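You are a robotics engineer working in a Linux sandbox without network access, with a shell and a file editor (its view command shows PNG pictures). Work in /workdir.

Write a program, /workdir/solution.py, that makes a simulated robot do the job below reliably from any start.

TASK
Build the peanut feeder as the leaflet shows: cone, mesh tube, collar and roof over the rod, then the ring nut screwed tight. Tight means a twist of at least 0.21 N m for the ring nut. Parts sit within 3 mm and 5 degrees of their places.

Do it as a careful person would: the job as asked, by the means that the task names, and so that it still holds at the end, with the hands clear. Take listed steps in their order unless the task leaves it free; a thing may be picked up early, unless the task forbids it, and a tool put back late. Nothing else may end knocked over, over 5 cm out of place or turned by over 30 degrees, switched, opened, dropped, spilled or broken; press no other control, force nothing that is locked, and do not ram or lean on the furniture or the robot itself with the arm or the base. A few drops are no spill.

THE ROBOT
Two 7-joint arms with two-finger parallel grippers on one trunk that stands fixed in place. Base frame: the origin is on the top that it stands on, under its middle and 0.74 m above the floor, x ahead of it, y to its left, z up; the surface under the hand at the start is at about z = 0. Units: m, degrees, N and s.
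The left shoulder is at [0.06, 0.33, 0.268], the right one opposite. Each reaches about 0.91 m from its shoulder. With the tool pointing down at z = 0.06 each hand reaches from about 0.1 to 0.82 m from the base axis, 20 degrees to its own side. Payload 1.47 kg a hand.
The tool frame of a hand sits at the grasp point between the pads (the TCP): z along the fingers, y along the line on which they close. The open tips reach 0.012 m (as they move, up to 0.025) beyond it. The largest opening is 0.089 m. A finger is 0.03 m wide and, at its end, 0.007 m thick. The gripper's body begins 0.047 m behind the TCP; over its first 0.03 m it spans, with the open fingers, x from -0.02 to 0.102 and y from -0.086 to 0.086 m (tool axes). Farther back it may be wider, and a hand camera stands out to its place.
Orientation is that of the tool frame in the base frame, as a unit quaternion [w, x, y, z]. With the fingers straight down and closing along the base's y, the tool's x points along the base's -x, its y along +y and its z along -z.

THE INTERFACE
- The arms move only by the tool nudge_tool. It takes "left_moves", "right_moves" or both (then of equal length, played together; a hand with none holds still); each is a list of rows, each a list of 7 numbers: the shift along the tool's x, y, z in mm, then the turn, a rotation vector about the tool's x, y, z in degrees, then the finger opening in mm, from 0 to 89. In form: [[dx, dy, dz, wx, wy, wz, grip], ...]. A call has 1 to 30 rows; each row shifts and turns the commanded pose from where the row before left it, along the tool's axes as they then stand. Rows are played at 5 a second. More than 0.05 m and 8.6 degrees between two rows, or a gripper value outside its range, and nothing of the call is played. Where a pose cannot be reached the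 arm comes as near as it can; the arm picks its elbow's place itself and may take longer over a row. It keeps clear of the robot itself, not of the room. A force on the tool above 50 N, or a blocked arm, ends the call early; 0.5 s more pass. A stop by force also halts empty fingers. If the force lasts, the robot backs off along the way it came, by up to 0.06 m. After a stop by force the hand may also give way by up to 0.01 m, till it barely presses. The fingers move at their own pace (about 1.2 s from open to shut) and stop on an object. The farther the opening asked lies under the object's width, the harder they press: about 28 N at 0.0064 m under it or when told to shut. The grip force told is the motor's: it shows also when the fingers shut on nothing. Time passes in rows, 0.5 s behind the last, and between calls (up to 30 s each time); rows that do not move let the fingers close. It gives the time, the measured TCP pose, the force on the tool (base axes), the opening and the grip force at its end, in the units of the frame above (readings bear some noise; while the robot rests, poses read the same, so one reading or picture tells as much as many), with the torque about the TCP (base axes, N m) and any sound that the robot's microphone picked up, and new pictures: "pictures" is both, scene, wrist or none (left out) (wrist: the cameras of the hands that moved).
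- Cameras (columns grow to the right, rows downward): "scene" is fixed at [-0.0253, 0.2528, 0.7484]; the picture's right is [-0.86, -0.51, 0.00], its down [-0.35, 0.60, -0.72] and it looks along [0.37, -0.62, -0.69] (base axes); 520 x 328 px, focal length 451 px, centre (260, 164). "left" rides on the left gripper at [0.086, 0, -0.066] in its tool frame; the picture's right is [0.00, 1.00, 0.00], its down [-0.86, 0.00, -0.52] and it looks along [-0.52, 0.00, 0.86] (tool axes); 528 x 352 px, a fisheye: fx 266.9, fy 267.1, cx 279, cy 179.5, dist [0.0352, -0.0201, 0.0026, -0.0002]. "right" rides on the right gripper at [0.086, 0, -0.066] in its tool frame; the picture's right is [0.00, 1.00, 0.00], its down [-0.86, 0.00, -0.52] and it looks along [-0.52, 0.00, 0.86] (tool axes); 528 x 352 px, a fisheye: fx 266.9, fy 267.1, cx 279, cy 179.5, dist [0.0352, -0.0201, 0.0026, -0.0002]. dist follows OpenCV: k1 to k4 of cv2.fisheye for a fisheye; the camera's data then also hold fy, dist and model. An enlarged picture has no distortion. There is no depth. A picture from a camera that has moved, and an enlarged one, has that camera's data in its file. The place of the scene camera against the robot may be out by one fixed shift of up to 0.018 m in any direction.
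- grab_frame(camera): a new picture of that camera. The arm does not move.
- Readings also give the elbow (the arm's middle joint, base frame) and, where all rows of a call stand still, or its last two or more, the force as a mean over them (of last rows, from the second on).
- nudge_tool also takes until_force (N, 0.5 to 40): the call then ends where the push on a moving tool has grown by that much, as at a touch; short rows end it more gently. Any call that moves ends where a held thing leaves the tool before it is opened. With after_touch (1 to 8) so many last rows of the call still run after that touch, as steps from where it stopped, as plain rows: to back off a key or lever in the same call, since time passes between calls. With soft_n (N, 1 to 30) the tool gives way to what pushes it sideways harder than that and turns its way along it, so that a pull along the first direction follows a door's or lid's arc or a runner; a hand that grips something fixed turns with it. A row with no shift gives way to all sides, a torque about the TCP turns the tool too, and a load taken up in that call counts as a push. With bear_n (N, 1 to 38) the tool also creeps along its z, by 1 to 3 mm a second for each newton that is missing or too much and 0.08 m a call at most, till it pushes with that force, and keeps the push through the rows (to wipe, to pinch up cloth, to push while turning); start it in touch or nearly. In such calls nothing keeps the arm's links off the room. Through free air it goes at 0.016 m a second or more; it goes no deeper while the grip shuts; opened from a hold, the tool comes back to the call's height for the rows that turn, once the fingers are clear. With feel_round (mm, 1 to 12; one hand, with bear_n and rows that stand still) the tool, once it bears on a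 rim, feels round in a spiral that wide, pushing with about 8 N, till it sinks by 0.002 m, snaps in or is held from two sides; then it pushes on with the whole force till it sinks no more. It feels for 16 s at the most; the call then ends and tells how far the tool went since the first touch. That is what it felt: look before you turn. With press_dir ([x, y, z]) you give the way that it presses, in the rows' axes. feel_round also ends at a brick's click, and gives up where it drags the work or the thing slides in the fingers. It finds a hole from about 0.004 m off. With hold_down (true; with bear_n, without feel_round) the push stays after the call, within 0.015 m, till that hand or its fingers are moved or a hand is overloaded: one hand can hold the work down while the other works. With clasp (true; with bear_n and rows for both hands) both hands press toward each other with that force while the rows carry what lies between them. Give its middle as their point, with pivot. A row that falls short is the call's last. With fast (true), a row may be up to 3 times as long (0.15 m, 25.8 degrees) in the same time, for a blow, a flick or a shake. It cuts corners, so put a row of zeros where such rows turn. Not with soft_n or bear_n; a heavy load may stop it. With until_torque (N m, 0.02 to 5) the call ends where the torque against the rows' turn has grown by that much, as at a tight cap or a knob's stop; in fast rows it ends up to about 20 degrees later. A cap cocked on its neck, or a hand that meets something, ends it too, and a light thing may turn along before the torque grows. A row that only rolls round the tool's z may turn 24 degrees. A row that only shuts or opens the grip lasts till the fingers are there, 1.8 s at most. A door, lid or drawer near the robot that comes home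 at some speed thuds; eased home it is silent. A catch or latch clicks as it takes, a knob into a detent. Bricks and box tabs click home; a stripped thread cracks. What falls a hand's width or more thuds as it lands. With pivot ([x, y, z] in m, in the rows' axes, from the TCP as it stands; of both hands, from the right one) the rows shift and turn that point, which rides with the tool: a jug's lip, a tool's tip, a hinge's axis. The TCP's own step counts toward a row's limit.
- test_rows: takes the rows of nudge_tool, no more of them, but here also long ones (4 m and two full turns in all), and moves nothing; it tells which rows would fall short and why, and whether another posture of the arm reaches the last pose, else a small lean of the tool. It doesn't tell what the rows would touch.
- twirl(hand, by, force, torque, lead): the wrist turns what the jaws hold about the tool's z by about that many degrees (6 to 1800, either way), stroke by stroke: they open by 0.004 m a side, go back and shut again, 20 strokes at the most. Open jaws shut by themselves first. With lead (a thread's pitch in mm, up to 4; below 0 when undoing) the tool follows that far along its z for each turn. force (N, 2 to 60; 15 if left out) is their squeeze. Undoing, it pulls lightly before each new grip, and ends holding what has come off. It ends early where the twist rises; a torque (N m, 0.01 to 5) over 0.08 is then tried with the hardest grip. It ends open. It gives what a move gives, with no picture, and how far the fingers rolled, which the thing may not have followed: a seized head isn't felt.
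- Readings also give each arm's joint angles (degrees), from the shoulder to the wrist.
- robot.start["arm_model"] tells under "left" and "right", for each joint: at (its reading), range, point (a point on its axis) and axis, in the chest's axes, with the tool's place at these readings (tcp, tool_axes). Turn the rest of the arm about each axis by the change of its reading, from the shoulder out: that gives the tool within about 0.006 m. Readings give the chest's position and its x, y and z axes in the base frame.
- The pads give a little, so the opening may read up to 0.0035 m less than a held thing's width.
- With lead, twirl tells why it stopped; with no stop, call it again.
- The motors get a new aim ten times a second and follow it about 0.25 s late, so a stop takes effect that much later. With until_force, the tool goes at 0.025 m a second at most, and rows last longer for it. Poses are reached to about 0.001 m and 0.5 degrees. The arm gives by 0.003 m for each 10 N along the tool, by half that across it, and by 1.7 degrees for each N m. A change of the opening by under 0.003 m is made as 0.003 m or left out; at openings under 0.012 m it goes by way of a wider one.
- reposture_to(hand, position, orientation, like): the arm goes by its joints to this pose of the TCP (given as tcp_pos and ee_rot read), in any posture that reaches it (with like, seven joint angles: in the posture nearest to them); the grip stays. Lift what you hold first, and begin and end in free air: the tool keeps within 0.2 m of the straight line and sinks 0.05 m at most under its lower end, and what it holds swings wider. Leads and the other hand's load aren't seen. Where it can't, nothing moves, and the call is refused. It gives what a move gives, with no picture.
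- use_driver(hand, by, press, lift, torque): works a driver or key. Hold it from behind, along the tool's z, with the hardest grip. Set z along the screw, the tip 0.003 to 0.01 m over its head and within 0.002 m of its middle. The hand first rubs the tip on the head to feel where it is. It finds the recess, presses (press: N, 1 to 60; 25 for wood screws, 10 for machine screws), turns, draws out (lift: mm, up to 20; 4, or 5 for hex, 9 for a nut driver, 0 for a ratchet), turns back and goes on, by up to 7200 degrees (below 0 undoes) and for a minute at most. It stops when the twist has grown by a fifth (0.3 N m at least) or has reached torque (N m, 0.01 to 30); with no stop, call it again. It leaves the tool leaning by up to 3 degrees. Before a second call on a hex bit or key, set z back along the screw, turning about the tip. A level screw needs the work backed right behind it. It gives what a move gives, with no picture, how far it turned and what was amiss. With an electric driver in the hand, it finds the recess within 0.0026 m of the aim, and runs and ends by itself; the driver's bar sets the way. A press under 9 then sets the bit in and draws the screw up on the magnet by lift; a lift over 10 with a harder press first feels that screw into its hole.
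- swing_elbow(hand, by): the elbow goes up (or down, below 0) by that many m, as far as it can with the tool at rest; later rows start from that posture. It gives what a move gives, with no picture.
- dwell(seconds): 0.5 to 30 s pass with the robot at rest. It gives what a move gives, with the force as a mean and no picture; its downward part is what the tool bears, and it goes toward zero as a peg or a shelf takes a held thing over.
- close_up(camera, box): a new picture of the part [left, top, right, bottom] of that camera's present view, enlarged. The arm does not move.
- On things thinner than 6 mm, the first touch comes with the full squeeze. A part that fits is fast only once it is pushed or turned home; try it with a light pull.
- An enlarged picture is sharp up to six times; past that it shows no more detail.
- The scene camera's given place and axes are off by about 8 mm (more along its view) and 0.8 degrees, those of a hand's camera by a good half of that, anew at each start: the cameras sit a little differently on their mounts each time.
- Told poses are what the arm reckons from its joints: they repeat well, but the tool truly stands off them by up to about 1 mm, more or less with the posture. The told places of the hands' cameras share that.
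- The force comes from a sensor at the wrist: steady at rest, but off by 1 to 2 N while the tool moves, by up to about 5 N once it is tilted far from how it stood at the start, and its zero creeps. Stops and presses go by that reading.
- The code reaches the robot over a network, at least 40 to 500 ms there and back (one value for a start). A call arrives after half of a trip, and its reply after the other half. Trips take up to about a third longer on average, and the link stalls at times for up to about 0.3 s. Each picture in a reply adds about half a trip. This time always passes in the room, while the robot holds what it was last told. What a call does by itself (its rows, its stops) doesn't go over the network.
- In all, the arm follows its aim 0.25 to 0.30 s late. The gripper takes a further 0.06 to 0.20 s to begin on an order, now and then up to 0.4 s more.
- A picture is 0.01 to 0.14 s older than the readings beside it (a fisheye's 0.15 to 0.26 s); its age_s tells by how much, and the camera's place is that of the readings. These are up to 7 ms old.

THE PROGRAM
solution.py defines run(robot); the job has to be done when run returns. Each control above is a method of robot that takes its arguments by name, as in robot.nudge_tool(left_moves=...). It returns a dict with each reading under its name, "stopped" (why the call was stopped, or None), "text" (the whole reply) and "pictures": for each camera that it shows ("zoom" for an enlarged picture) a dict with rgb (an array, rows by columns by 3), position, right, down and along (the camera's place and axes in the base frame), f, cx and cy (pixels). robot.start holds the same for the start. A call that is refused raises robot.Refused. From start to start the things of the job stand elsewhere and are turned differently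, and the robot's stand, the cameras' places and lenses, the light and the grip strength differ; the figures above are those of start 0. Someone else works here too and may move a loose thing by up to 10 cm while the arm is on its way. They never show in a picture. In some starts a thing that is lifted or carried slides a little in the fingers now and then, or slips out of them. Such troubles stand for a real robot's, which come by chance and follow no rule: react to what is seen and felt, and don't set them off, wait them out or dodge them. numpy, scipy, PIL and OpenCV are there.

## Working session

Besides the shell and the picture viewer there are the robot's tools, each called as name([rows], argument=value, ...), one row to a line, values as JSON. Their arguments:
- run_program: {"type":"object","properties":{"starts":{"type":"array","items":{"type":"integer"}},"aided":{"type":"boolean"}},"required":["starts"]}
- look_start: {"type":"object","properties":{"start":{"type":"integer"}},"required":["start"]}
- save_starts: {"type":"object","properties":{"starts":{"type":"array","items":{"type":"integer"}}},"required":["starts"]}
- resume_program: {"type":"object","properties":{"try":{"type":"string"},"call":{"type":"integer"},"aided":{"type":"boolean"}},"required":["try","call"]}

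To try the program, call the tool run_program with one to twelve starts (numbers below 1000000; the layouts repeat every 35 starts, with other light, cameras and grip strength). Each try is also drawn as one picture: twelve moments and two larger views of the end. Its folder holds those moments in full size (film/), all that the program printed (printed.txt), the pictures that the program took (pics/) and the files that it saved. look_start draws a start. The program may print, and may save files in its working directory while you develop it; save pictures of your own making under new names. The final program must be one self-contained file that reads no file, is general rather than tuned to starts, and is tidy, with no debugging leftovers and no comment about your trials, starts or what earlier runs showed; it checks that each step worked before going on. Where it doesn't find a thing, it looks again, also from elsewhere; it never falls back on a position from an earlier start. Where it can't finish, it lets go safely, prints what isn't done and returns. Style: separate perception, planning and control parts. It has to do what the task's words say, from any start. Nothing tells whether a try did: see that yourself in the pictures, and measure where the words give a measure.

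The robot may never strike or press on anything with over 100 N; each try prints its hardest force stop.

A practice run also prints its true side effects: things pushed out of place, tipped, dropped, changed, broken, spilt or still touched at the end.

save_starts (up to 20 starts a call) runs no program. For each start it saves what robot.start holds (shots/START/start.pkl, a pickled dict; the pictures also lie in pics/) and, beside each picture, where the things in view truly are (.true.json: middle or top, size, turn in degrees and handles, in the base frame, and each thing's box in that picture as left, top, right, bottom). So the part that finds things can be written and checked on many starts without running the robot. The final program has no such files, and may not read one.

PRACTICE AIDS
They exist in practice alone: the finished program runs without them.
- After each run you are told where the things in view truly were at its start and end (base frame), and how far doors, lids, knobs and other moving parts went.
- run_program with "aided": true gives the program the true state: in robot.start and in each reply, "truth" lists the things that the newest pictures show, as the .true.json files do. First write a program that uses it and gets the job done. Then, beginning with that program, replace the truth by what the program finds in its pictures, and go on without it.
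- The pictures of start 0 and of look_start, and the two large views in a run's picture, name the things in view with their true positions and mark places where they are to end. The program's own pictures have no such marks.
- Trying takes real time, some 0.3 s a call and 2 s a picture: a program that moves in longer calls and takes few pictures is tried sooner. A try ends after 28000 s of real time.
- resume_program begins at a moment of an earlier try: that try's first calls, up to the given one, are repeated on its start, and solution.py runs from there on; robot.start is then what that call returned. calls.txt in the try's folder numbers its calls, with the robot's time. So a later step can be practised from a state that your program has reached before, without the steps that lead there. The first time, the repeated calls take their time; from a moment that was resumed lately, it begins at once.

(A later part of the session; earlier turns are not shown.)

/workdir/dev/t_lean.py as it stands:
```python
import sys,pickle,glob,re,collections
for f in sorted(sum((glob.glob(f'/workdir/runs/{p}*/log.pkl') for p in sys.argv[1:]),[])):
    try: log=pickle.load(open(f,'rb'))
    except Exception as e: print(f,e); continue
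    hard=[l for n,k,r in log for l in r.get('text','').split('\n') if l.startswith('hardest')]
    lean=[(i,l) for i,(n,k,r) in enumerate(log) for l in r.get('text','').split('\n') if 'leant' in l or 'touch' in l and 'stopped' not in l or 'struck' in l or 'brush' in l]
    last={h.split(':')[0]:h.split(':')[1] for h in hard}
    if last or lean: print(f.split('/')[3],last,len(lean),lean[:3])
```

run_program(starts=[197,701,704,707,709,711,715,718,721,724,726,730])

```text
start 197: the program ran to its end; ended at 1503 s after 716 calls; force stops 0; side effects: none; picture: runs/051_start197/film.png
truly, at the start (base frame, m): feeder dish middle [0.188, -0.229, 0.079], turned 88.0 degrees; feeder cone middle [0.146, 0.026, 0.017], turned 166.0 degrees; mesh tube middle [0.23, -0.018, 0.055], turned 65.0 degrees; tube collar middle [0.42, -0.115, 0.012], turned 1.0 degrees; feeder roof middle [0.386, -0.282, 0.018], turned 1.0 degrees; ring nut middle [0.165, -0.382, 0.007], turned -149.0 degrees; peanut feeder leaflet middle [0.599, -0.05, 0.133], turned -90.0 degrees
truly, at the end (base frame, m): feeder dish middle [0.407, -0.345, 0.079], turned 51.0 degrees; feeder cone middle [0.407, -0.345, 0.021], turned 164.0 degrees; mesh tube middle [0.407, -0.345, 0.059], turned -64.0 degrees; tube collar middle [0.407, -0.345, 0.118], turned -26.0 degrees; feeder roof middle [0.407, -0.345, 0.132], turned -49.0 degrees; ring nut middle [0.407, -0.345, 0.173], turned 15.0 degrees; bending jig leaflet middle [0.589, 0.5, 0.133], turned -90.0 degrees; peanut feeder leaflet middle [0.599, -0.05, 0.133], turned -90.0 degrees
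Trying again to put on the cone: the cone is not where it was.
Trying again to put on the mesh tube: the mesh tube slipped out of the fingers.
Trying again to put on the mesh tube: the mesh tube slipped out of the fingers.
Trying again to put on the mesh tube: the mesh tube slipped out of the fingers.
Trying again to put on the roof: the roof slipped out of the fingers.
Trying again to put on the ring nut: the arm does not get where it should.
Trying again to put on the ring nut: the arm does not get where it should.
Trying again to put on the ring nut: the arm does not get where it should.
Trying again to put on the ring nut: the arm does not get where it should.
Trying again to put on the ring nut: no safe way for the arm.
Trying again to put on the ring nut: no safe way for the arm.
Trying again to put on the ring nut: the arm does not get where it should.
Trying again to put on the ring nut: the arm does not get where it should.
Trying again to put on the ring nut: the arm does not get where it should.
Stopped: practice time limit. Not done: tighten the nut.

start 701: the program ran to its end; ended at 752 s after 418 calls; force stops 0; side effects: none; picture: runs/051_start701/film.png
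truly, at the start (base frame, m): feeder dish middle [0.298, -0.292, 0.079], turned -55.0 degrees; feeder cone middle [0.292, -0.075, 0.017], turned 49.0 degrees; mesh tube middle [0.142, -0.151, 0.055], turned 20.0 degrees; tube collar middle [0.073, -0.434, 0.012], turned -168.0 degrees; feeder roof middle [0.469, -0.511, 0.018], turned 169.0 degrees; ring nut middle [0.443, -0.356, 0.007], turned -176.0 degrees; peanut feeder leaflet middle [0.629, -0.206, 0.133], turned -94.0 degrees
truly, at the end (base frame, m): feeder dish middle [0.3, -0.294, 0.079], turned -105.0 degrees; feeder cone middle [0.3, -0.295, 0.021], turned -63.0 degrees; mesh tube middle [0.3, -0.294, 0.059], turned -98.0 degrees; feeder roof middle [0.3, -0.295, 0.132], turned -45.0 degrees; ring nut middle [0.3, -0.294, 0.17], turned 71.0 degrees; bending pin middle [0.315, 0.458, 0.028], turned -90.0 degrees; brass roller middle [0.385, 0.486, 0.028], turned -90.0 degrees; bending pin middle [0.315, 0.508, 0.028], turned -90.0 degrees; brass roller middle [0.45, 0.486, 0.028], turned -90.0 degrees; bending jig leaflet middle [0.639, 0.35, 0.133], turned -90.0 degrees; wire guide middle [0.36, 0.605, 0.025], turned -90.0 degrees; stop block middle [0.3, 0.605, 0.025], turned -90.0 degrees; bow former middle [0.435, 0.61, 0.028], turned -90.0 degrees
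Trying again to put on the cone: the cone slipped out of the fingers.
Trying again to put on the mesh tube: the mesh tube is not where it was.
Trying again to put on the collar: the collar slipped out of the fingers.
Trying again to put on the ring nut: the ring nut slipped out of the fingers.
The feeder is built; the nut was tightened with 0.40 N m.

start 704: the program ran to its end; ended at 546 s after 338 calls; force stops 0; side effects: none; picture: runs/051_start704/film.png
truly, at the start (base frame, m): feeder dish middle [0.329, -0.457, 0.079], turned -88.0 degrees; feeder cone middle [0.436, -0.278, 0.017], turned -81.0 degrees; mesh tube middle [0.307, -0.207, 0.055], turned -144.0 degrees; tube collar middle [0.197, -0.447, 0.012], turned -144.0 degrees; feeder roof middle [0.227, -0.604, 0.018], turned 180.0 degrees; ring nut middle [0.369, -0.575, 0.007], turned 72.0 degrees; peanut feeder leaflet middle [0.597, -0.314, 0.133], turned -90.0 degrees; bending jig leaflet middle [0.589, 0.25, 0.133], turned -90.0 degrees
truly, at the end (base frame, m): feeder dish middle [0.333, -0.459, 0.079], turned 113.0 degrees; feeder cone middle [0.333, -0.458, 0.021], turned 89.0 degrees; mesh tube middle [0.333, -0.459, 0.059], turned -65.0 degrees; tube collar middle [0.333, -0.458, 0.118], turned -18.0 degrees; feeder roof middle [0.334, -0.458, 0.132], turned -10.0 degrees; ring nut middle [0.333, -0.459, 0.17], turned -63.0 degrees; brass roller middle [0.335, 0.386, 0.028], turned -90.0 degrees; brass roller middle [0.4, 0.386, 0.028], turned -90.0 degrees; bending pin middle [0.265, 0.358, 0.028], turned -90.0 degrees; bending pin middle [0.265, 0.408, 0.028], turned -90.0 degrees; bending jig leaflet middle [0.589, 0.25, 0.133], turned -90.0 degrees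; wire guide middle [0.31, 0.505, 0.025], turned -90.0 degrees; bow former middle [0.385, 0.51, 0.028], turned -90.0 degrees; stop block middle [0.25, 0.505, 0.025], turned -90.0 degrees; peanut feeder leaflet middle [0.597, -0.314, 0.133], turned -90.0 degrees
Trying again to put on the mesh tube: the mesh tube is not where it was.
The feeder is built; the nut was tightened with 0.38 N m.

start 707: the program ran to its end; ended at 814 s after 442 calls; force stops 0; side effects: none; picture: runs/051_start707/film.png
truly, at the start (base frame, m): feeder dish middle [0.295, -0.325, 0.079], turned -94.0 degrees; feeder cone middle [0.244, -0.12, 0.017], turned 39.0 degrees; mesh tube middle [0.451, -0.135, 0.055], turned 35.0 degrees; tube collar middle [0.139, -0.492, 0.012], turned 28.0 degrees; feeder roof middle [0.332, -0.603, 0.018], turned -115.0 degrees; ring nut middle [0.179, -0.405, 0.007], turned -168.0 degrees; bending jig leaflet middle [0.539, 0.25, 0.133], turned -90.0 degrees; peanut feeder leaflet middle [0.521, -0.42, 0.133], turned -90.0 degrees
truly, at the end (base frame, m): feeder dish middle [0.296, -0.327, 0.079], turned -177.0 degrees; feeder cone middle [0.295, -0.326, 0.021], turned -78.0 degrees; mesh tube middle [0.295, -0.327, 0.059], turned -142.0 degrees; feeder roof middle [0.295, -0.327, 0.132], turned 40.0 degrees; ring nut middle [0.296, -0.327, 0.17], turned -123.0 degrees; brass roller middle [0.35, 0.386, 0.028], turned -90.0 degrees; bending jig leaflet middle [0.539, 0.25, 0.133], turned -90.0 degrees; brass roller middle [0.285, 0.386, 0.028], turned -90.0 degrees; bending pin middle [0.215, 0.358, 0.028], turned -90.0 degrees; bending pin middle [0.215, 0.408, 0.028], turned -90.0 degrees; bow former middle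 [0.335, 0.51, 0.028], turned -90.0 degrees; wire guide middle [0.26, 0.505, 0.025], turned -90.0 degrees; peanut feeder leaflet middle [0.521, -0.42, 0.133], turned -90.0 degrees; stop block middle [0.2, 0.505, 0.025], turned -90.0 degrees
Trying again to put on the cone: the cone slipped out of the fingers.
Trying again to put on the cone: the cone slipped out of the fingers.
Trying again to put on the cone: the cone slipped out of the fingers.
Trying again to put on the mesh tube: the mesh tube slipped out of the fingers.
The feeder is built; the nut was tightened with 0.41 N m.

start 709: the program ran to its end; ended at 689 s after 402 calls; force stops 0; side effects: none; picture: runs/051_start709/film.png
truly, at the start (base frame, m): feeder dish middle [0.256, -0.1, 0.079], turned 84.0 degrees; feeder cone middle [0.406, -0.02, 0.017], turned -41.0 degrees; mesh tube middle [0.447, -0.138, 0.055], turned -39.0 degrees; tube collar middle [0.177, -0.309, 0.012], turned -59.0 degrees; feeder roof middle [0.35, -0.325, 0.018], turned -29.0 degrees; ring nut middle [0.468, -0.242, 0.007], turned 2.0 degrees; peanut feeder leaflet middle [0.609, -0.173, 0.133], turned -91.0 degrees
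truly, at the end (base frame, m): feeder dish middle [0.298, -0.165, 0.079], turned 32.0 degrees; feeder cone middle [0.297, -0.165, 0.021], turned 70.0 degrees; mesh tube middle [0.298, -0.166, 0.059], turned 44.0 degrees; tube collar middle [0.298, -0.165, 0.118], turned -143.0 degrees; feeder roof middle [0.298, -0.166, 0.132], turned -37.0 degrees; ring nut middle [0.298, -0.165, 0.17], turned -99.0 degrees; bending pin middle [0.315, 0.558, 0.028], turned -90.0 degrees; bending jig leaflet middle [0.639, 0.45, 0.133], turned -90.0 degrees; peanut feeder leaflet middle [0.609, -0.173, 0.133], turned -91.0 degrees; brass roller middle [0.385, 0.586, 0.028], turned -90.0 degrees; brass roller middle [0.45, 0.586, 0.028], turned -90.0 degrees; bending pin middle [0.315, 0.608, 0.028], turned -90.0 degrees
Trying again to put on the ring nut: no safe way for the arm.
Trying again to put on the ring nut: no safe way for the arm.
The feeder is built; the nut was tightened with 0.40 N m.

start 711: the program ran to its end; ended at 1185 s after 676 calls; force stops 0; side effects: none; picture: runs/051_start711/film.png
truly, at the start (base frame, m): feeder dish middle [0.4, -0.228, 0.079], turned -128.0 degrees; feeder cone middle [0.183, 0.042, 0.017], turned -62.0 degrees; mesh tube middle [0.22, -0.061, 0.055], turned 169.0 degrees; tube collar middle [0.242, -0.207, 0.012], turned 107.0 degrees; feeder roof middle [0.395, -0.448, 0.018], turned -2.0 degrees; ring nut middle [0.234, -0.376, 0.007], turned -88.0 degrees; peanut feeder leaflet middle [0.619, -0.11, 0.133], turned -91.0 degrees
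truly, at the end (base frame, m): feeder dish middle [0.382, -0.167, 0.079], turned -120.0 degrees; feeder cone middle [0.382, -0.168, 0.021], turned 99.0 degrees; mesh tube middle [0.382, -0.167, 0.059], turned 106.0 degrees; tube collar middle [0.382, -0.167, 0.118], turned 59.0 degrees; feeder roof middle [0.382, -0.168, 0.132], turned 68.0 degrees; ring nut middle [0.382, -0.167, 0.17], turned 147.0 degrees; peanut feeder leaflet middle [0.619, -0.11, 0.133], turned -91.0 degrees; bending pin middle [0.315, 0.558, 0.028], turned -90.0 degrees; bending jig leaflet middle [0.639, 0.45, 0.133], turned -90.0 degrees; brass roller middle [0.385, 0.586, 0.028], turned -90.0 degrees; brass roller middle [0.45, 0.586, 0.028], turned -90.0 degrees; bending pin middle [0.315, 0.608, 0.028], turned -90.0 degrees
Trying again to put on the cone: the cone slipped out of the fingers.
Trying again to put on the cone: the hand did not get through (stopped in row 6 (right hand): the force on the tool changed by as much as was asked; the commanded pose now lies on the row's line, as far along as the tool got).
Trying again to put on the cone: the hand did not get through (stopped in row 6 (right hand): the force on the tool changed by as much as was asked; the commanded pose now lies on the row's line, as far along as the tool got).
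Trying again to put on the cone: the fingers missed the cone.
Trying again to put on the cone: the hand did not get through (stopped in row 6 (right hand): the force on the tool changed by as much as was asked; the commanded pose now lies on the row's line, as far along as the tool got).
Trying again to put on the cone: the dish is not where it was.
Trying again to put on the cone: the cone slipped out of the fingers.
Trying again to put on the roof: the roof slipped out of the fingers.
Trying again to put on the ring nut: the ring nut slipped out of the fingers.
Trying again to tighten the nut: the nut has jammed above the roof.
Trying again to tighten the nut: the nut has jammed above the roof.
Trying again to tighten the nut: the nut has jammed above the roof.
Trying again to tighten the nut: the nut has jammed above the roof.
Trying again to tighten the nut: the nut has jammed above the roof.
The feeder is built; the nut was tightened with 0.39 N m.

start 715: the program ran to its end; ended at 585 s after 330 calls; force stops 0; side effects: none; picture: runs/051_start715/film.png
truly, at the start (base frame, m): feeder dish middle [0.247, -0.356, 0.079], turned -173.0 degrees; feeder cone middle [0.426, -0.446, 0.017], turned -3.0 degrees; mesh tube middle [0.308, -0.198, 0.055], turned 162.0 degrees; tube collar middle [0.391, -0.704, 0.012], turned 117.0 degrees; feeder roof middle [0.287, -0.564, 0.018], turned -34.0 degrees; ring nut middle [0.169, -0.531, 0.007], turned 65.0 degrees; bending jig leaflet middle [0.589, 0.2, 0.133], turned -90.0 degrees; brass roller middle [0.4, 0.336, 0.028], turned -90.0 degrees; brass roller middle [0.335, 0.336, 0.028], turned -90.0 degrees; bending pin middle [0.265, 0.308, 0.028], turned -90.0 degrees; peanut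 feeder leaflet middle [0.589, -0.4, 0.133], turned -90.0 degrees
truly, at the end (base frame, m): feeder dish middle [0.247, -0.357, 0.079], turned 64.0 degrees; feeder cone middle [0.247, -0.356, 0.021], turned -42.0 degrees; mesh tube middle [0.247, -0.357, 0.059], turned 54.0 degrees; feeder roof middle [0.247, -0.357, 0.132], turned 173.0 degrees; ring nut middle [0.247, -0.357, 0.17], turned 37.0 degrees; brass roller middle [0.335, 0.336, 0.028], turned -90.0 degrees; brass roller middle [0.4, 0.336, 0.028], turned -90.0 degrees; bending pin middle [0.265, 0.308, 0.028], turned -90.0 degrees; bending pin middle [0.265, 0.358, 0.028], turned -90.0 degrees; wire guide middle [0.31, 0.455, 0.025], turned -90.0 degrees; bow former middle [0.385, 0.46, 0.028], turned -90.0 degrees; bending jig leaflet middle [0.589, 0.2, 0.133], turned -90.0 degrees; peanut feeder leaflet middle [0.589, -0.4, 0.133], turned -90.0 degrees
Trying again to measure the dish: the dish is not where it was.
The feeder is built; the nut was tightened with 0.45 N m.

start 718: the program ran to its end; ended at 661 s after 393 calls; force stops 0; side effects: none; picture: runs/051_start718/film.png
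truly, at the start (base frame, m): feeder dish middle [0.396, -0.231, 0.079], turned -78.0 degrees; feeder cone middle [0.212, -0.39, 0.017], turned 118.0 degrees; mesh tube middle [0.181, -0.093, 0.055], turned -8.0 degrees; tube collar middle [0.249, -0.534, 0.012], turned 118.0 degrees; feeder roof middle [0.435, -0.534, 0.018], turned 87.0 degrees; ring nut middle [0.383, -0.37, 0.007], turned 40.0 degrees; peanut feeder leaflet middle [0.618, -0.366, 0.133], turned -88.0 degrees; bending jig leaflet middle [0.639, 0.3, 0.133], turned -90.0 degrees
truly, at the end (base frame, m): feeder dish middle [0.326, -0.274, 0.079], turned -148.0 degrees; feeder cone middle [0.326, -0.274, 0.021], turned -39.0 degrees; mesh tube middle [0.326, -0.274, 0.059], turned -133.0 degrees; feeder roof middle [0.327, -0.274, 0.132], turned -123.0 degrees; ring nut middle [0.326, -0.274, 0.17], turned -118.0 degrees; bending pin middle [0.315, 0.408, 0.028], turned -90.0 degrees; brass roller middle [0.385, 0.436, 0.028], turned -90.0 degrees; brass roller middle [0.45, 0.436, 0.028], turned -90.0 degrees; bending jig leaflet middle [0.639, 0.3, 0.133], turned -90.0 degrees; wire guide middle [0.36, 0.555, 0.025], turned -90.0 degrees; stop block middle [0.3, 0.555, 0.025], turned -90.0 degrees; bow former middle [0.435, 0.56, 0.028], turned -90.0 degrees; peanut feeder leaflet middle [0.618, -0.366, 0.133], turned -88.0 degrees
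Trying again to measure the dish: the dish is not where it was.
Trying again to put on the cone: the cone stops +153.1 mm from its seat.
Trying again to put on the mesh tube: the mesh tube slipped out of the fingers.
Trying again to put on the roof: the roof slipped out of the fingers.
The feeder is built; the nut was tightened with 0.39 N m.

start 721: the program ran to its end; ended at 658 s after 346 calls; force stops 0; side effects: none; picture: runs/051_start721/film.png
truly, at the start (base frame, m): feeder dish middle [0.233, -0.273, 0.079], turned -100.0 degrees; feeder cone middle [0.294, -0.085, 0.017], turned 112.0 degrees; mesh tube middle [0.395, -0.129, 0.055], turned -94.0 degrees; tube collar middle [0.171, -0.09, 0.012], turned 135.0 degrees; feeder roof middle [0.447, -0.394, 0.018], turned -66.0 degrees; ring nut middle [0.45, -0.252, 0.007], turned 31.0 degrees; peanut feeder leaflet middle [0.64, -0.133, 0.133], turned -90.0 degrees
truly, at the end (base frame, m): feeder dish middle [0.236, -0.273, 0.079], turned -99.0 degrees; feeder cone middle [0.236, -0.273, 0.021], turned -65.0 degrees; mesh tube middle [0.237, -0.273, 0.059], turned -79.0 degrees; tube collar middle [0.236, -0.273, 0.118], turned 45.0 degrees; feeder roof middle [0.237, -0.273, 0.132], turned 159.0 degrees; ring nut middle [0.236, -0.273, 0.17], turned -70.0 degrees; bending pin middle [0.315, 0.558, 0.028], turned -90.0 degrees; bending jig leaflet middle [0.639, 0.45, 0.133], turned -90.0 degrees; brass roller middle [0.385, 0.586, 0.028], turned -90.0 degrees; brass roller middle [0.45, 0.586, 0.028], turned -90.0 degrees
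Trying again to put on the cone: the cone is not where it was.
The feeder is built; the nut was tightened with 0.40 N m.

start 724: the program ran to its end; ended at 570 s after 356 calls; force stops 0; side effects: none; picture: runs/051_start724/film.png
truly, at the start (base frame, m): feeder dish middle [0.221, -0.071, 0.079], turned -95.0 degrees; feeder cone middle [0.482, -0.175, 0.017], turned 107.0 degrees; mesh tube middle [0.392, -0.17, 0.055], turned 154.0 degrees; tube collar middle [0.311, -0.463, 0.012], turned -121.0 degrees; feeder roof middle [0.268, -0.241, 0.018], turned 73.0 degrees; ring nut middle [0.385, -0.292, 0.007], turned 50.0 degrees; peanut feeder leaflet middle [0.639, -0.121, 0.133], turned -90.0 degrees
truly, at the end (base frame, m): feeder dish middle [0.22, -0.07, 0.079], turned 125.0 degrees; feeder cone middle [0.22, -0.071, 0.021], turned -125.0 degrees; mesh tube middle [0.22, -0.07, 0.059], turned 134.0 degrees; tube collar middle [0.22, -0.07, 0.118], turned 24.0 degrees; feeder roof middle [0.22, -0.07, 0.132], turned -25.0 degrees; ring nut middle [0.22, -0.07, 0.17], turned 104.0 degrees; bending pin middle [0.315, 0.558, 0.028], turned -90.0 degrees; bending jig leaflet middle [0.639, 0.45, 0.133], turned -90.0 degrees; brass roller middle [0.385, 0.586, 0.028], turned -90.0 degrees; brass roller middle [0.45, 0.586, 0.028], turned -90.0 degrees
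Trying again to put on the roof: the roof is not where it was.
The feeder is built; the nut was tightened with 0.40 N m.

start 726: the program ran to its end; ended at 888 s after 448 calls; force stops 0; side effects: none; picture: runs/051_start726/film.png
truly, at the start (base frame, m): feeder dish middle [0.172, -0.139, 0.079], turned 16.0 degrees; feeder cone middle [0.372, -0.265, 0.017], turned 85.0 degrees; mesh tube middle [0.454, -0.137, 0.055], turned 52.0 degrees; tube collar middle [0.24, -0.304, 0.012], turned 40.0 degrees; feeder roof middle [0.354, -0.597, 0.018], turned 108.0 degrees; ring nut middle [0.483, -0.498, 0.007], turned -171.0 degrees; peanut feeder leaflet middle [0.64, -0.28, 0.133], turned -89.0 degrees
truly, at the end (base frame, m): feeder dish middle [0.169, -0.137, 0.079], turned -50.0 degrees; feeder cone middle [0.169, -0.138, 0.021], turned -170.0 degrees; mesh tube middle [0.17, -0.136, 0.059], turned 104.0 degrees; tube collar middle [0.17, -0.137, 0.118], turned -72.0 degrees; feeder roof middle [0.17, -0.137, 0.132], turned -21.0 degrees; ring nut middle [0.169, -0.137, 0.17], turned -34.0 degrees; bending pin middle [0.315, 0.408, 0.028], turned -90.0 degrees; brass roller middle [0.385, 0.436, 0.028], turned -90.0 degrees; bending pin middle [0.315, 0.458, 0.028], turned -90.0 degrees; brass roller middle [0.45, 0.436, 0.028], turned -90.0 degrees; bending jig leaflet middle [0.639, 0.3, 0.133], turned -90.0 degrees; wire guide middle [0.36, 0.555, 0.025], turned -90.0 degrees; stop block middle [0.3, 0.555, 0.025], turned -90.0 degrees; bow former middle [0.435, 0.56, 0.028], turned -90.0 degrees
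Trying again to put on the cone: the cone slipped out of the fingers.
Trying again to put on the cone: the dish is not where it was.
Trying again to put on the cone: the cone slipped out of the fingers.
Trying again to put on the cone: the cone slipped out of the fingers.
Trying again to put on the ring nut: the ring nut slipped out of the fingers.
Trying again to put on the ring nut: the ring nut does not show on the feeder.
The feeder is built; the nut was tightened with 0.41 N m.

start 730: the program ran to its end; ended at 658 s after 324 calls; force stops 0; side effects: none; picture: runs/051_start730/film.png
truly, at the start (base frame, m): feeder dish middle [0.313, -0.396, 0.079], turned 76.0 degrees; feeder cone middle [0.188, -0.181, 0.017], turned -103.0 degrees; mesh tube middle [0.367, -0.247, 0.055], turned -116.0 degrees; tube collar middle [0.172, -0.413, 0.012], turned 100.0 degrees; feeder roof middle [0.28, -0.583, 0.018], turned -48.0 degrees; ring nut middle [0.168, -0.515, 0.007], turned -178.0 degrees; peanut feeder leaflet middle [0.539, -0.3, 0.133], turned -90.0 degrees; bending jig leaflet middle [0.539, 0.3, 0.133], turned -90.0 degrees
truly, at the end (base frame, m): feeder dish middle [0.315, -0.4, 0.079], turned 21.0 degrees; feeder cone middle [0.315, -0.4, 0.021], turned 84.0 degrees; mesh tube middle [0.314, -0.4, 0.059], turned -171.0 degrees; tube collar middle [0.314, -0.4, 0.118], turned -29.0 degrees; feeder roof middle [0.314, -0.4, 0.132], turned -119.0 degrees; ring nut middle [0.315, -0.4, 0.17], turned 57.0 degrees; bending jig leaflet middle [0.539, 0.3, 0.133], turned -90.0 degrees; brass roller middle [0.35, 0.436, 0.028], turned -90.0 degrees; brass roller middle [0.285, 0.436, 0.028], turned -90.0 degrees;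 bending pin middle [0.215, 0.408, 0.028], turned -90.0 degrees; peanut feeder leaflet middle [0.539, -0.3, 0.133], turned -90.0 degrees; bow former middle [0.335, 0.56, 0.028], turned -90.0 degrees; wire guide middle [0.26, 0.555, 0.025], turned -90.0 degrees; stop block middle [0.2, 0.555, 0.025], turned -90.0 degrees
The feeder is built; the nut was tightened with 0.38 N m.
```

```bash
cd /workdir; python3 dev/t_lean.py 051; for r in runs/051*; do echo $r $(stat -c %y $r/dbg.txt | cut -c12-19) $(tail -1 $r/dbg.txt); done; grep -v "fit <lambda>" runs/051_start197/dbg.txt | awk -F'[][]' '$2>=330' | grep "PRINT\|route to\|NOWAY\|arrived\|set_fingers\|stopped" | cut -c1-230 | head -150
```

```text
runs/051_start197 03:07:55 [716] cpu 393
runs/051_start701 02:42:05 [418] cpu 119
runs/051_start704 02:36:20 [338] cpu 69
runs/051_start707 02:46:29 [442] cpu 134
runs/051_start709 02:41:23 [402] cpu 98
runs/051_start711 03:03:00 [676] cpu 190
runs/051_start715 02:37:19 [330] cpu 64
runs/051_start718 02:40:27 [393] cpu 94
runs/051_start721 02:38:31 [346] cpu 75
runs/051_start724 02:37:01 [356] cpu 67
runs/051_start726 02:48:35 [448] cpu 127
runs/051_start730 02:39:03 [324] cpu 62
[332] route to [308.0, -103.0, 358.0, 42.0, 25.0, 0.0] cost 2.5 min 2.5 total 2.5  cpu 145
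[333] arrived; joint miss 1 [-30. -15.  64. 100.   8. 111. -12.]
[337] route to [253.0, -192.0, 237.0, 15.0, 0.0, 0.0] cost 3.2 min 3.2 total 3.2  cpu 151
[339] arrived; joint miss 1 [-15. -64.  35. 153.  32.  87. -14.]
[346]    nudge set_fingers<pick<move_feeder 1  t 682.5 p [253.3, -192.6, 176.8] F [-0.7, 1.9, 1.1] Tz 0.0 w 5.5  
[349]    nudge move_feeder<make_room<put_on 9 {'until_force': 4} t 690.5 p [291.2, -257.4, 176.4] F [-0.6, 0.6, -4.1] Tz 0.0 w 5.5 stopped in row 9 (right hand): the force on the tool changed by as much as was asked; the commanded
[350]    nudge set_fingers<release<move_feeder 1  t 692.0 p [291.5, -257.3, 176.7] F [-0.4, 0.6, 0.7] Tz -0.01 w 22.0  
[351] route to [382.0, -187.0, 277.0, 37.0, 25.0, 0.0] cost 2.2 min 2.2 total 2.3  cpu 151
[352] arrived; joint miss 1 [-37.  -7.  61. 111.  -0.  97. -15.]
[357] route to [308.0, -103.0, 358.0, 42.0, 25.0, 0.0] cost 2.5 min 2.5 total 2.5  cpu 155
[358] arrived; joint miss 1 [-31. -15.  63. 100.   9. 111. -12.]
[361] route to [292.0, -258.0, 237.0, 15.0, 0.0, 0.0] cost 3.2 min 3.2 total 3.2  cpu 162
[363] arrived; joint miss 1 [-24. -57.  30. 153.  26.  82. -25.]
[370]    nudge set_fingers<pick<move_feeder 1  t 723.9 p [292.0, -258.0, 176.4] F [-0.6, 1.9, 0.8] Tz 0.0 w 5.5  
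[373]    nudge move_feeder<make_room<put_on 9 {'until_force': 4} t 731.9 p [328.8, -322.8, 175.9] F [-0.3, 0.9, -2.1] Tz -0.01 w 5.5 stopped in row 9 (right hand): the force on the tool changed by as much as was asked; the command
[374]    nudge set_fingers<release<move_feeder 1  t 733.1 p [328.8, -322.8, 175.9] F [-0.2, 0.4, 0.6] Tz -0.01 w 22.0  
[375] route to [413.0, -246.0, 277.0, 41.0, 25.0, 0.0] cost 3.0 min 2.9 total 3.1  cpu 163
[376] arrived; joint miss 3 [-35.  -5.  52. 111.  -6.  95. -24.]
[381] route to [417.0, -298.0, 290.0, -87.0, -12.0, 0.0] cost 2.6 min 2.6 total 2.8  cpu 166
[383] arrived; joint miss 3 [-61. -47.  54. 128.  25.  81.  67.]
[388] route to [459.0, -191.0, 296.0, 37.0, 12.0, 0.0] cost 1.5 min 1.4 total 1.7  cpu 169
[390] arrived; joint miss 3 [-42.  -3.  62. 106.  -1.  87. -17.]
[395] route to [162.0, -356.0, 241.0, -40.0, 0.0, 0.0] cost 2.9 min 2.4 total 4.9  cpu 172
[397] arrived; joint miss 1 [-41. -89.  11. 163.  11. 105.   2.]
[399] route to [308.0, -103.0, 358.0, 42.0, 25.0, 0.0] cost 2.5 min 2.5 total 5.4  cpu 174
[401] arrived; joint miss 1 [-25. -13.  60. 100.   7. 111. -10.]
[404] route to [257.0, -384.0, 192.0, -180.0, -30.0, 0.0] cost 22.9 min 22.9 total 29.2 JOINTS [[-25, -13, 60, 100, 7, 111, -10], [-13, -21, 66, 109, -6, 99, 106], [-47, -30, 34, 146, 6, 88, 157]] cpu 182
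[414] route to [257.0, -384.0, 192.0, -180.0, -30.0, 0.0] cost 34.9 min 34.9 total 38.8  cpu 183
[416] route to [257.0, -384.0, 192.0, -180.0, -30.0, 0.0] cost 46.9 min 46.9 total 50.7  cpu 183
[418] PRINT Trying again to put on the ring nut: the arm does not get where it should.
[418] route to [228.0, -343.0, 290.0, -147.0, -12.0, 0.0] cost 3.5 min 2.5 total 5.9  cpu 184
[419] arrived; joint miss 1 [-28. -59.  20. 147.   7.  99. 128.]
[421] route to [257.0, -384.0, 192.0, -180.0, -30.0, 0.0] cost 58.8 min 58.8 total 62.4  cpu 192
[423] route to [257.0, -384.0, 192.0, -180.0, -30.0, 0.0] cost 70.8 min 70.8 total 74.3  cpu 193
[425] route to [257.0, -384.0, 192.0, -180.0, -30.0, 0.0] cost 82.8 min 82.8 total 86.5  cpu 193
[427] PRINT Trying again to put on the ring nut: the arm does not get where it should.
[427] route to [228.0, -343.0, 290.0, -147.0, -12.0, 0.0] cost 3.5 min 2.5 total 5.8  cpu 194
[428] arrived; joint miss 2 [-29. -60.  20. 147.   8.  99. 128.]
[430] route to [257.0, -384.0, 192.0, -180.0, -30.0, 0.0] cost 94.5 min 94.5 total 97.9  cpu 201
[432] NOWAY from [   0.257   -0.384    0.192 -180.03   -30.128   -0.111] [-50. -31.  37. 146.   7.  89. 156.] min cost 106.5 [   0.257   -0.384    0.192 -180.     -30.       0.   ]
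[432] route to [228.0, -343.0, 290.0, -147.0, -12.0, 0.0] cost 3.5 min 2.5 total 5.6  cpu 201
[433] arrived; joint miss 1 [-30. -60.  20. 147.   8.  99. 127.]
[435] route to [250.0, -302.0, 197.0, -135.0, -40.0, 0.0] cost 31.6 min 31.6 total 46.1  cpu 205
[437] route to [246.0, -293.0, 197.0, -135.0, -40.0, 0.0] cost 43.0 min 43.0 total 57.5  cpu 205
[439] route to [250.0, -302.0, 197.0, -135.0, -40.0, 0.0] cost 49.6 min 49.6 total 64.1  cpu 206
[441] PRINT Trying again to put on the ring nut: the arm does not get where it should.
[441] route to [245.0, -337.0, 192.0, -150.0, -30.0, 0.0] cost 76.2 min 76.2 total 90.7  cpu 213
[443] NOWAY from [   0.245   -0.337    0.192 -149.864  -30.022    0.079] [-36. -42.  42. 151.   8.  88. 139.] min cost 88.2 [   0.245   -0.337    0.192 -150.     -30.       0.   ]
[443] route to [228.0, -343.0, 290.0, -147.0, -12.0, 0.0] cost 3.5 min 2.5 total 3.5  cpu 214
[444] arrived; joint miss 0 [-31. -60.  21. 147.   8.  99. 126.]
[446] route to [246.0, -292.0, 197.0, -135.0, -40.0, 0.0] cost 61.0 min 61.0 total 75.5  cpu 218
[448] route to [250.0, -302.0, 197.0, -135.0, -40.0, 0.0] cost 67.5 min 67.5 total 82.0  cpu 218
[450] route to [246.0, -292.0, 197.0, -135.0, -40.0, 0.0] cost 79.0 min 79.0 total 93.5  cpu 219
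[452] PRINT Trying again to put on the ring nut: the arm does not get where it should.
[452] NOWAY from [   0.246   -0.292    0.196 -135.091  -40.218    0.224] [-34. -37.  55. 145.   6.  93. 140.] min cost 110.4 [   0.257   -0.384    0.192 -180.     -30.       0.   ]
[452] route to [228.0, -343.0, 290.0, -147.0, -12.0, 0.0] cost 3.5 min 2.5 total 3.5  cpu 225
[453] arrived; joint miss 1 [-31. -60.  20. 147.   8.  99. 126.]
[455] NOWAY from [   0.227   -0.344    0.29  -146.461  -11.595   -0.136] [-31. -60.  20. 147.   8.  99. 126.] min cost 85.5 [   0.251   -0.302    0.197 -135.     -40.       0.   ]
[455] PRINT Trying again to put on the ring nut: no safe way for the arm.
[455] NOWAY from [   0.227   -0.344    0.29  -146.461  -11.595   -0.136] [-31. -60.  20. 147.   8.  99. 126.] min cost 110.5 [   0.257   -0.384    0.192 -180.     -30.       0.   ]
[455] route to [228.0, -343.0, 290.0, -147.0, -12.0, 0.0] cost 3.5 min 2.5 total 3.5  cpu 236
[456] arrived; joint miss 0 [-31. -60.  21. 146.   8.  99. 126.]
[458] NOWAY from [   0.228   -0.343    0.29  -146.925  -12.209   -0.032] [-31. -60.  21. 146.   8.  99. 126.] min cost 85.5 [   0.25    -0.302    0.197 -135.     -40.       0.   ]
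[458] PRINT Trying again to put on the ring nut: no safe way for the arm.
[458] route to [328.0, -324.0, 237.0, -165.0, 0.0, 0.0] cost 1.5 min 1.5 total 1.5  cpu 243
[460] arrived; joint miss 0 [-38. -49.  31. 150.  23.  77. 143.]
[467]    nudge set_fingers<pick<move_feeder 1  t 930.3 p [327.8, -324.2, 177.5] F [-0.7, 2.3, 0.6] Tz 0.0 w 5.5  
[469]    nudge move_feeder<make_room<put_on 10 {'until_force': 10} t 935.6 p [328.4, -249.2, 183.1] F [0.0, 1.0, 0.2] Tz 0.0 w 0.0 stopped in row 10 (right hand): the held thing left the tool; the commanded pose is now the measure
[471]    nudge set_fingers<release<move_feeder 1  t 939.7 p [328.7, -248.7, 175.6] F [-0.7, 2.6, 1.8] Tz -0.02 w 15.6  
[472] route to [420.0, -178.0, 277.0, 37.0, 25.0, 0.0] cost 2.1 min 1.8 total 2.7  cpu 245
[475] arrived; joint miss 2 [ -6.   5.  34. 103.  -6.  98.  -8.]
[480] route to [459.0, -191.0, 296.0, 37.0, 12.0, 0.0] cost 1.5 min 1.4 total 1.7  cpu 248
[481] arrived; joint miss 1 [-10.  -1.  30. 106.  -3.  87. -16.]
[486] route to [308.0, -103.0, 358.0, 42.0, 25.0, 0.0] cost 2.5 min 2.5 total 2.7  cpu 251
[487] arrived; joint miss 1 [  0.  -8.  39. 101.   3. 110.  -4.]
[490] route to [253.0, -360.0, 192.0, 15.0, 30.0, 0.0] cost 24.2 min 22.9 total 26.5  cpu 260
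[493] route to [257.0, -384.0, 192.0, 0.0, 30.0, 0.0] cost 30.7 min 29.9 total 34.7 JOINTS [[-20, -29, 19, 148, -1, 88, -20], [-44, -35, 36, 147, 8, 90, -29], [-70, -43, 53, 145, 17, 92, -37]] cpu 261
[498] arrived; joint miss 2 [-68. -41.  51. 145.  15.  91. -35.]
[504]    nudge reach_in<pick<fetch 11 {'until_force': 3} t 1004.4 p [163.6, -384.6, 24.0] F [-0.1, 0.7, 1.1] Tz 0.06 w 68.8 stopped in row 11 (right hand): the force on the tool changed by as much as was asked; the commanded pose 
[506]    nudge set_fingers<pick<fetch 1  t 1007.3 p [164.0, -383.3, 28.6] F [-0.2, 0.8, 1.2] Tz 0.05 w 38.4  
[508]    nudge set_fingers<release<lay_aside 1  t 1012.6 p [164.1, -309.1, 30.2] F [-0.4, 0.7, 0.9] Tz 0.05 w 54.0  
[509] route to [175.0, -299.0, 299.0, -129.0, 0.0, 0.0] cost 4.3 min 4.3 total 6.7 JOINTS [[-26, -49, 27, 158, 14, 99, -15], [-21, -55, 27, 137, -20, 66, 28], [-16, -79, 11, 152, 11, 107, 118]] cpu 263
[515] arrived; joint miss 2 [-17. -79.  11. 152.  12. 107. 117.]
[518] route to [232.0, -243.0, 192.0, 45.0, 30.0, 0.0] cost 25.0 min 24.2 total 27.9  cpu 279
[523] route to [256.0, -333.0, 192.0, -15.0, 30.0, 0.0] cost 24.2 min 24.2 total 27.8  cpu 280
[526] route to [256.0, -333.0, 192.0, -15.0, 30.0, 0.0] cost 36.2 min 36.2 total 39.7  cpu 280
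[528] PRINT Trying again to put on the ring nut: the arm does not get where it should.
[528] route to [238.0, -294.0, 290.0, -168.0, -12.0, 0.0] cost 4.4 min 4.4 total 7.2 JOINTS [[-26, -28, 18, 147, 10, 90, 0], [-5, -55, 58, 146, -18, 78, 61], [-23, -55, 22, 144, 13, 100, 157]] cpu 283
[536] arrived; joint miss 1 [-24. -55.  22. 143.  13. 101. 157.]
[539] route to [255.0, -334.0, 192.0, -15.0, 30.0, 0.0] cost 48.0 min 48.0 total 53.2 JOINTS [[-24, -55, 22, 143, 13, 101, 157], [-29, -52, 29, 136, -19, 65, 52], [-43, -31, 33, 147, 15, 91, -7]] cpu 298
[548] route to [255.0, -334.0, 192.0, -15.0, 30.0, 0.0] cost 60.0 min 60.0 total 62.5  cpu 298
[550] route to [255.0, -334.0, 192.0, -15.0, 30.0, 0.0] cost 72.0 min 61.9 total 74.7  cpu 299
[552] PRINT Trying again to put on the ring nut: the arm does not get where it should.
[552] route to [238.0, -294.0, 290.0, -168.0, -12.0, 0.0] cost 4.4 min 4.4 total 6.8 JOINTS [[-40, -31, 30, 147, 14, 91, -6], [-20, -37, 60, 101, 4, 48, 79], [-23, -55, 22, 144, 13, 100, 157]] cpu 301
[560] arrived; joint miss 1 [-24. -56.  22. 144.  13. 101. 156.]
[563] route to [231.0, -242.0, 192.0, 45.0, 30.0, 0.0] cost 62.0 min 62.0 total 79.6 JOINTS [[-24, -56, 22, 144, 13, 101, 156], [-21, -10, 62, 129, -38, 103, 46], [-1, -32, 32, 148, 5, 89, -24]] cpu 318
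[573] route to [245.0, -262.0, 192.0, -150.0, -30.0, 0.0] cost 67.5 min 67.5 total 82.8  cpu 318
[578] route to [255.0, -333.0, 192.0, -15.0, 30.0, 0.0] cost 83.9 min 74.0 total 89.0 JOINTS [[-48, -57, 60, 145, 26, 99, 133], [-13, 9, 58, 113, 7, 117, 34], [-42, -31, 33, 147, 15, 91, -7]] cpu 319
[586] PRINT Trying again to put on the ring nut: the arm does not get where it should.
[586] route to [238.0, -294.0, 290.0, -168.0, -12.0, 0.0] cost 4.4 min 4.4 total 6.8 JOINTS [[-40, -30, 30, 147, 14, 91, -6], [-19, -37, 60, 101, 4, 48, 79], [-23, -55, 22, 144, 13, 100, 157]] cpu 321
[594] arrived; joint miss 1 [-24. -56.  22. 144.  13. 101. 156.]
[597] route to [231.0, -243.0, 192.0, 45.0, 30.0, 0.0] cost 74.0 min 74.0 total 91.6 JOINTS [[-24, -56, 22, 144, 13, 101, 156], [-20, -5, 57, 110, -4, 68, 76], [-1, -32, 32, 148, 5, 89, -24]] cpu 337
[607] route to [245.0, -262.0, 192.0, -150.0, -30.0, 0.0] cost 79.5 min 79.5 total 94.8  cpu 338
[612] NOWAY from [   0.245   -0.263    0.191 -149.905  -29.75    -0.077] [-43. -52.  57. 146.  23.  96. 138.] min cost 86.0 [ 0.231 -0.243  0.192 45.    30.     0.   ]
[612] route to [168.0, -307.0, 349.0, -128.0, 0.0, 0.0] cost 4.8 min 4.4 total 4.9  cpu 340
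[613] arrived; joint miss 1 [-24. -75.  10. 142.  10. 112. 111.]
[616] route to [265.0, -179.0, 197.0, 45.0, 40.0, 0.0] cost 4.6 min 4.2 total 5.4  cpu 351
[621] arrived; joint miss 1 [  6.  -6.  33. 129.  -1.  95.  -7.]
[626] route to [173.0, -299.0, 299.0, -128.0, 0.0, 0.0] cost 4.4 min 4.4 total 4.9  cpu 351
[630] arrived; joint miss 0 [-21. -80.  12. 152.  13. 108. 113.]
[632] route to [324.0, -278.0, 196.0, 15.0, 45.0, 0.0] cost 30.1 min 30.1 total 34.0  cpu 369
[636] arrived; joint miss 0 [ -3.   2.  16. 123.  -2. 100.  -1.]
[642]    nudge reach_in<pick<fetch 10 {'until_force': 3} t 1346.2 p [171.5, -319.7, 24.0] F [-1.0, 1.1, 1.5] Tz 0.16 w 68.4 stopped in row 10 (right hand): the force on the tool changed by as much as was asked; the commanded pose 
[644]    nudge set_fingers<pick<fetch 1  t 1349.7 p [171.2, -320.4, 28.1] F [-0.9, 1.0, 1.1] Tz 0.14 w 39.5  
[646]    nudge set_fingers<release<lay_aside 1  t 1355.0 p [236.6, -282.8, 28.3] F [-0.7, 0.8, 1.1] Tz 0.12 w 55.7  
[647] route to [372.0, -180.0, 358.0, 35.0, 25.0, 0.0] cost 3.0 min 3.0 total 3.8  cpu 370
[648] arrived; joint miss 1 [  6.  -4.  21.  98.  -2. 110.  -9.]
[650] route to [172.0, -126.0, 196.0, -70.0, -45.0, 0.0] cost 4.8 min 4.8 total 6.8  cpu 385
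[654] arrived; joint miss 13 [  1. -47.  73. 139.   8.  90. 122.]
[660]    nudge reach_in<pick<fetch 10 {'until_force': 3} t 1402.7 p [228.0, -273.2, 27.5] F [-0.6, 1.2, 1.5] Tz 0.06 w 42.4 stopped in row 7 (right hand): the force on the tool changed by as much as was asked; the commanded pose n
[662]    nudge set_fingers<pick<fetch 1  t 1405.4 p [227.4, -274.3, 28.5] F [-0.8, 0.8, 1.3] Tz 0.05 w 30.0  
[663] route to [406.0, -270.0, 297.0, -90.0, -12.0, 0.0] cost 1.5 min 1.5 total 1.7  cpu 386
[665] arrived; joint miss 5 [ -9. -25.  22. 128.  -3.  77. 102.]
[667] route to [406.0, -321.0, 239.0, 90.0, 59.0, 0.0] cost 0.0 min 0.0 total 2.6  cpu 387
[671] arrived; joint miss 0 [ 11.  -4.  22. 132. -45.  92. -42.]
[677]    nudge lower<lower_to_seat<thread 19 {'until_force': 4} t 1436.7 p [405.4, -320.7, 178.2] F [-0.6, 2.1, 0.5] Tz 0.19 w 29.6 stopped in row 14 (right hand): the force on the tool changed by as much as was asked; the command
[678]    nudge set_fingers<release<thread 1  t 1438.1 p [405.3, -320.8, 178.2] F [-0.8, 1.2, 1.1] Tz 0.15 w 45.6  
[679] route to [404.0, -219.0, 295.0, 90.0, 35.0, 0.0] cost 1.8 min 1.8 total 1.9  cpu 390
[680] arrived; joint miss 0 [ 13. -10.  22. 119. -25.  91. -52.]
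[682] route to [403.0, -219.0, 295.0, 91.0, 35.0, 0.0] cost 1.9 min 1.9 total 1.9  cpu 391
[683] arrived; joint miss 0 [ 13. -10.  22. 119. -25.  91. -52.]
[685] route to [406.0, -344.0, 253.0, -75.0, 0.0, 0.0] cost 1.9 min 1.9 total 3.5  cpu 392
[689] arrived; joint miss 0 [-15. -26.  11. 137.   5.  68.  68.]
[692]    nudge set_fingers<take_ring<run_down 1  t 1462.8 p [405.1, -343.8, 192.4] F [-2.1, 1.4, 1.5] Tz 0.0 w 30.0  
[694]    nudge set_fingers<run_down<screw_on 1  t 1467.2 p [405.7, -343.7, 190.7] F [-0.8, 1.0, 1.0] Tz 0.0 w 39.5  
[698]    nudge set_fingers<take_ring<run_down 1  t 1472.8 p [406.0, -343.8, 192.5] F [1.0, 1.6, 1.1] Tz 0.0 w 5.5  
[700]    nudge set_fingers<run_down<screw_on 1  t 1478.2 p [406.3, -344.2, 192.0] F [-1.0, 1.2, 0.9] Tz 0.01 w 40.1  
[704]    nudge set_fingers<take_ring<run_down 1  t 1483.4 p [406.3, -344.3, 193.2] F [0.8, 1.3, 1.0] Tz 0.0 w 30.0  
[706]    nudge set_fingers<run_down<screw_on 1  t 1488.1 p [405.9, -343.7, 190.6] F [-0.1, 0.7, 1.1] Tz 0.01 w 39.5  
[710]    nudge set_fingers<take_ring<run_down 1  t 1493.7 p [406.3, -343.6, 191.8] F [0.3, 0.9, 1.1] Tz 0.02 w 5.5  
[712]    nudge set_fingers<run_down<screw_on 1  t 1497.8 p [405.7, -343.6, 189.2] F [-0.4, 0.8, 1.0] Tz 0.01 w 40.1  
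[714] PRINT Stopped: practice time limit. Not done: tighten the nut.
```

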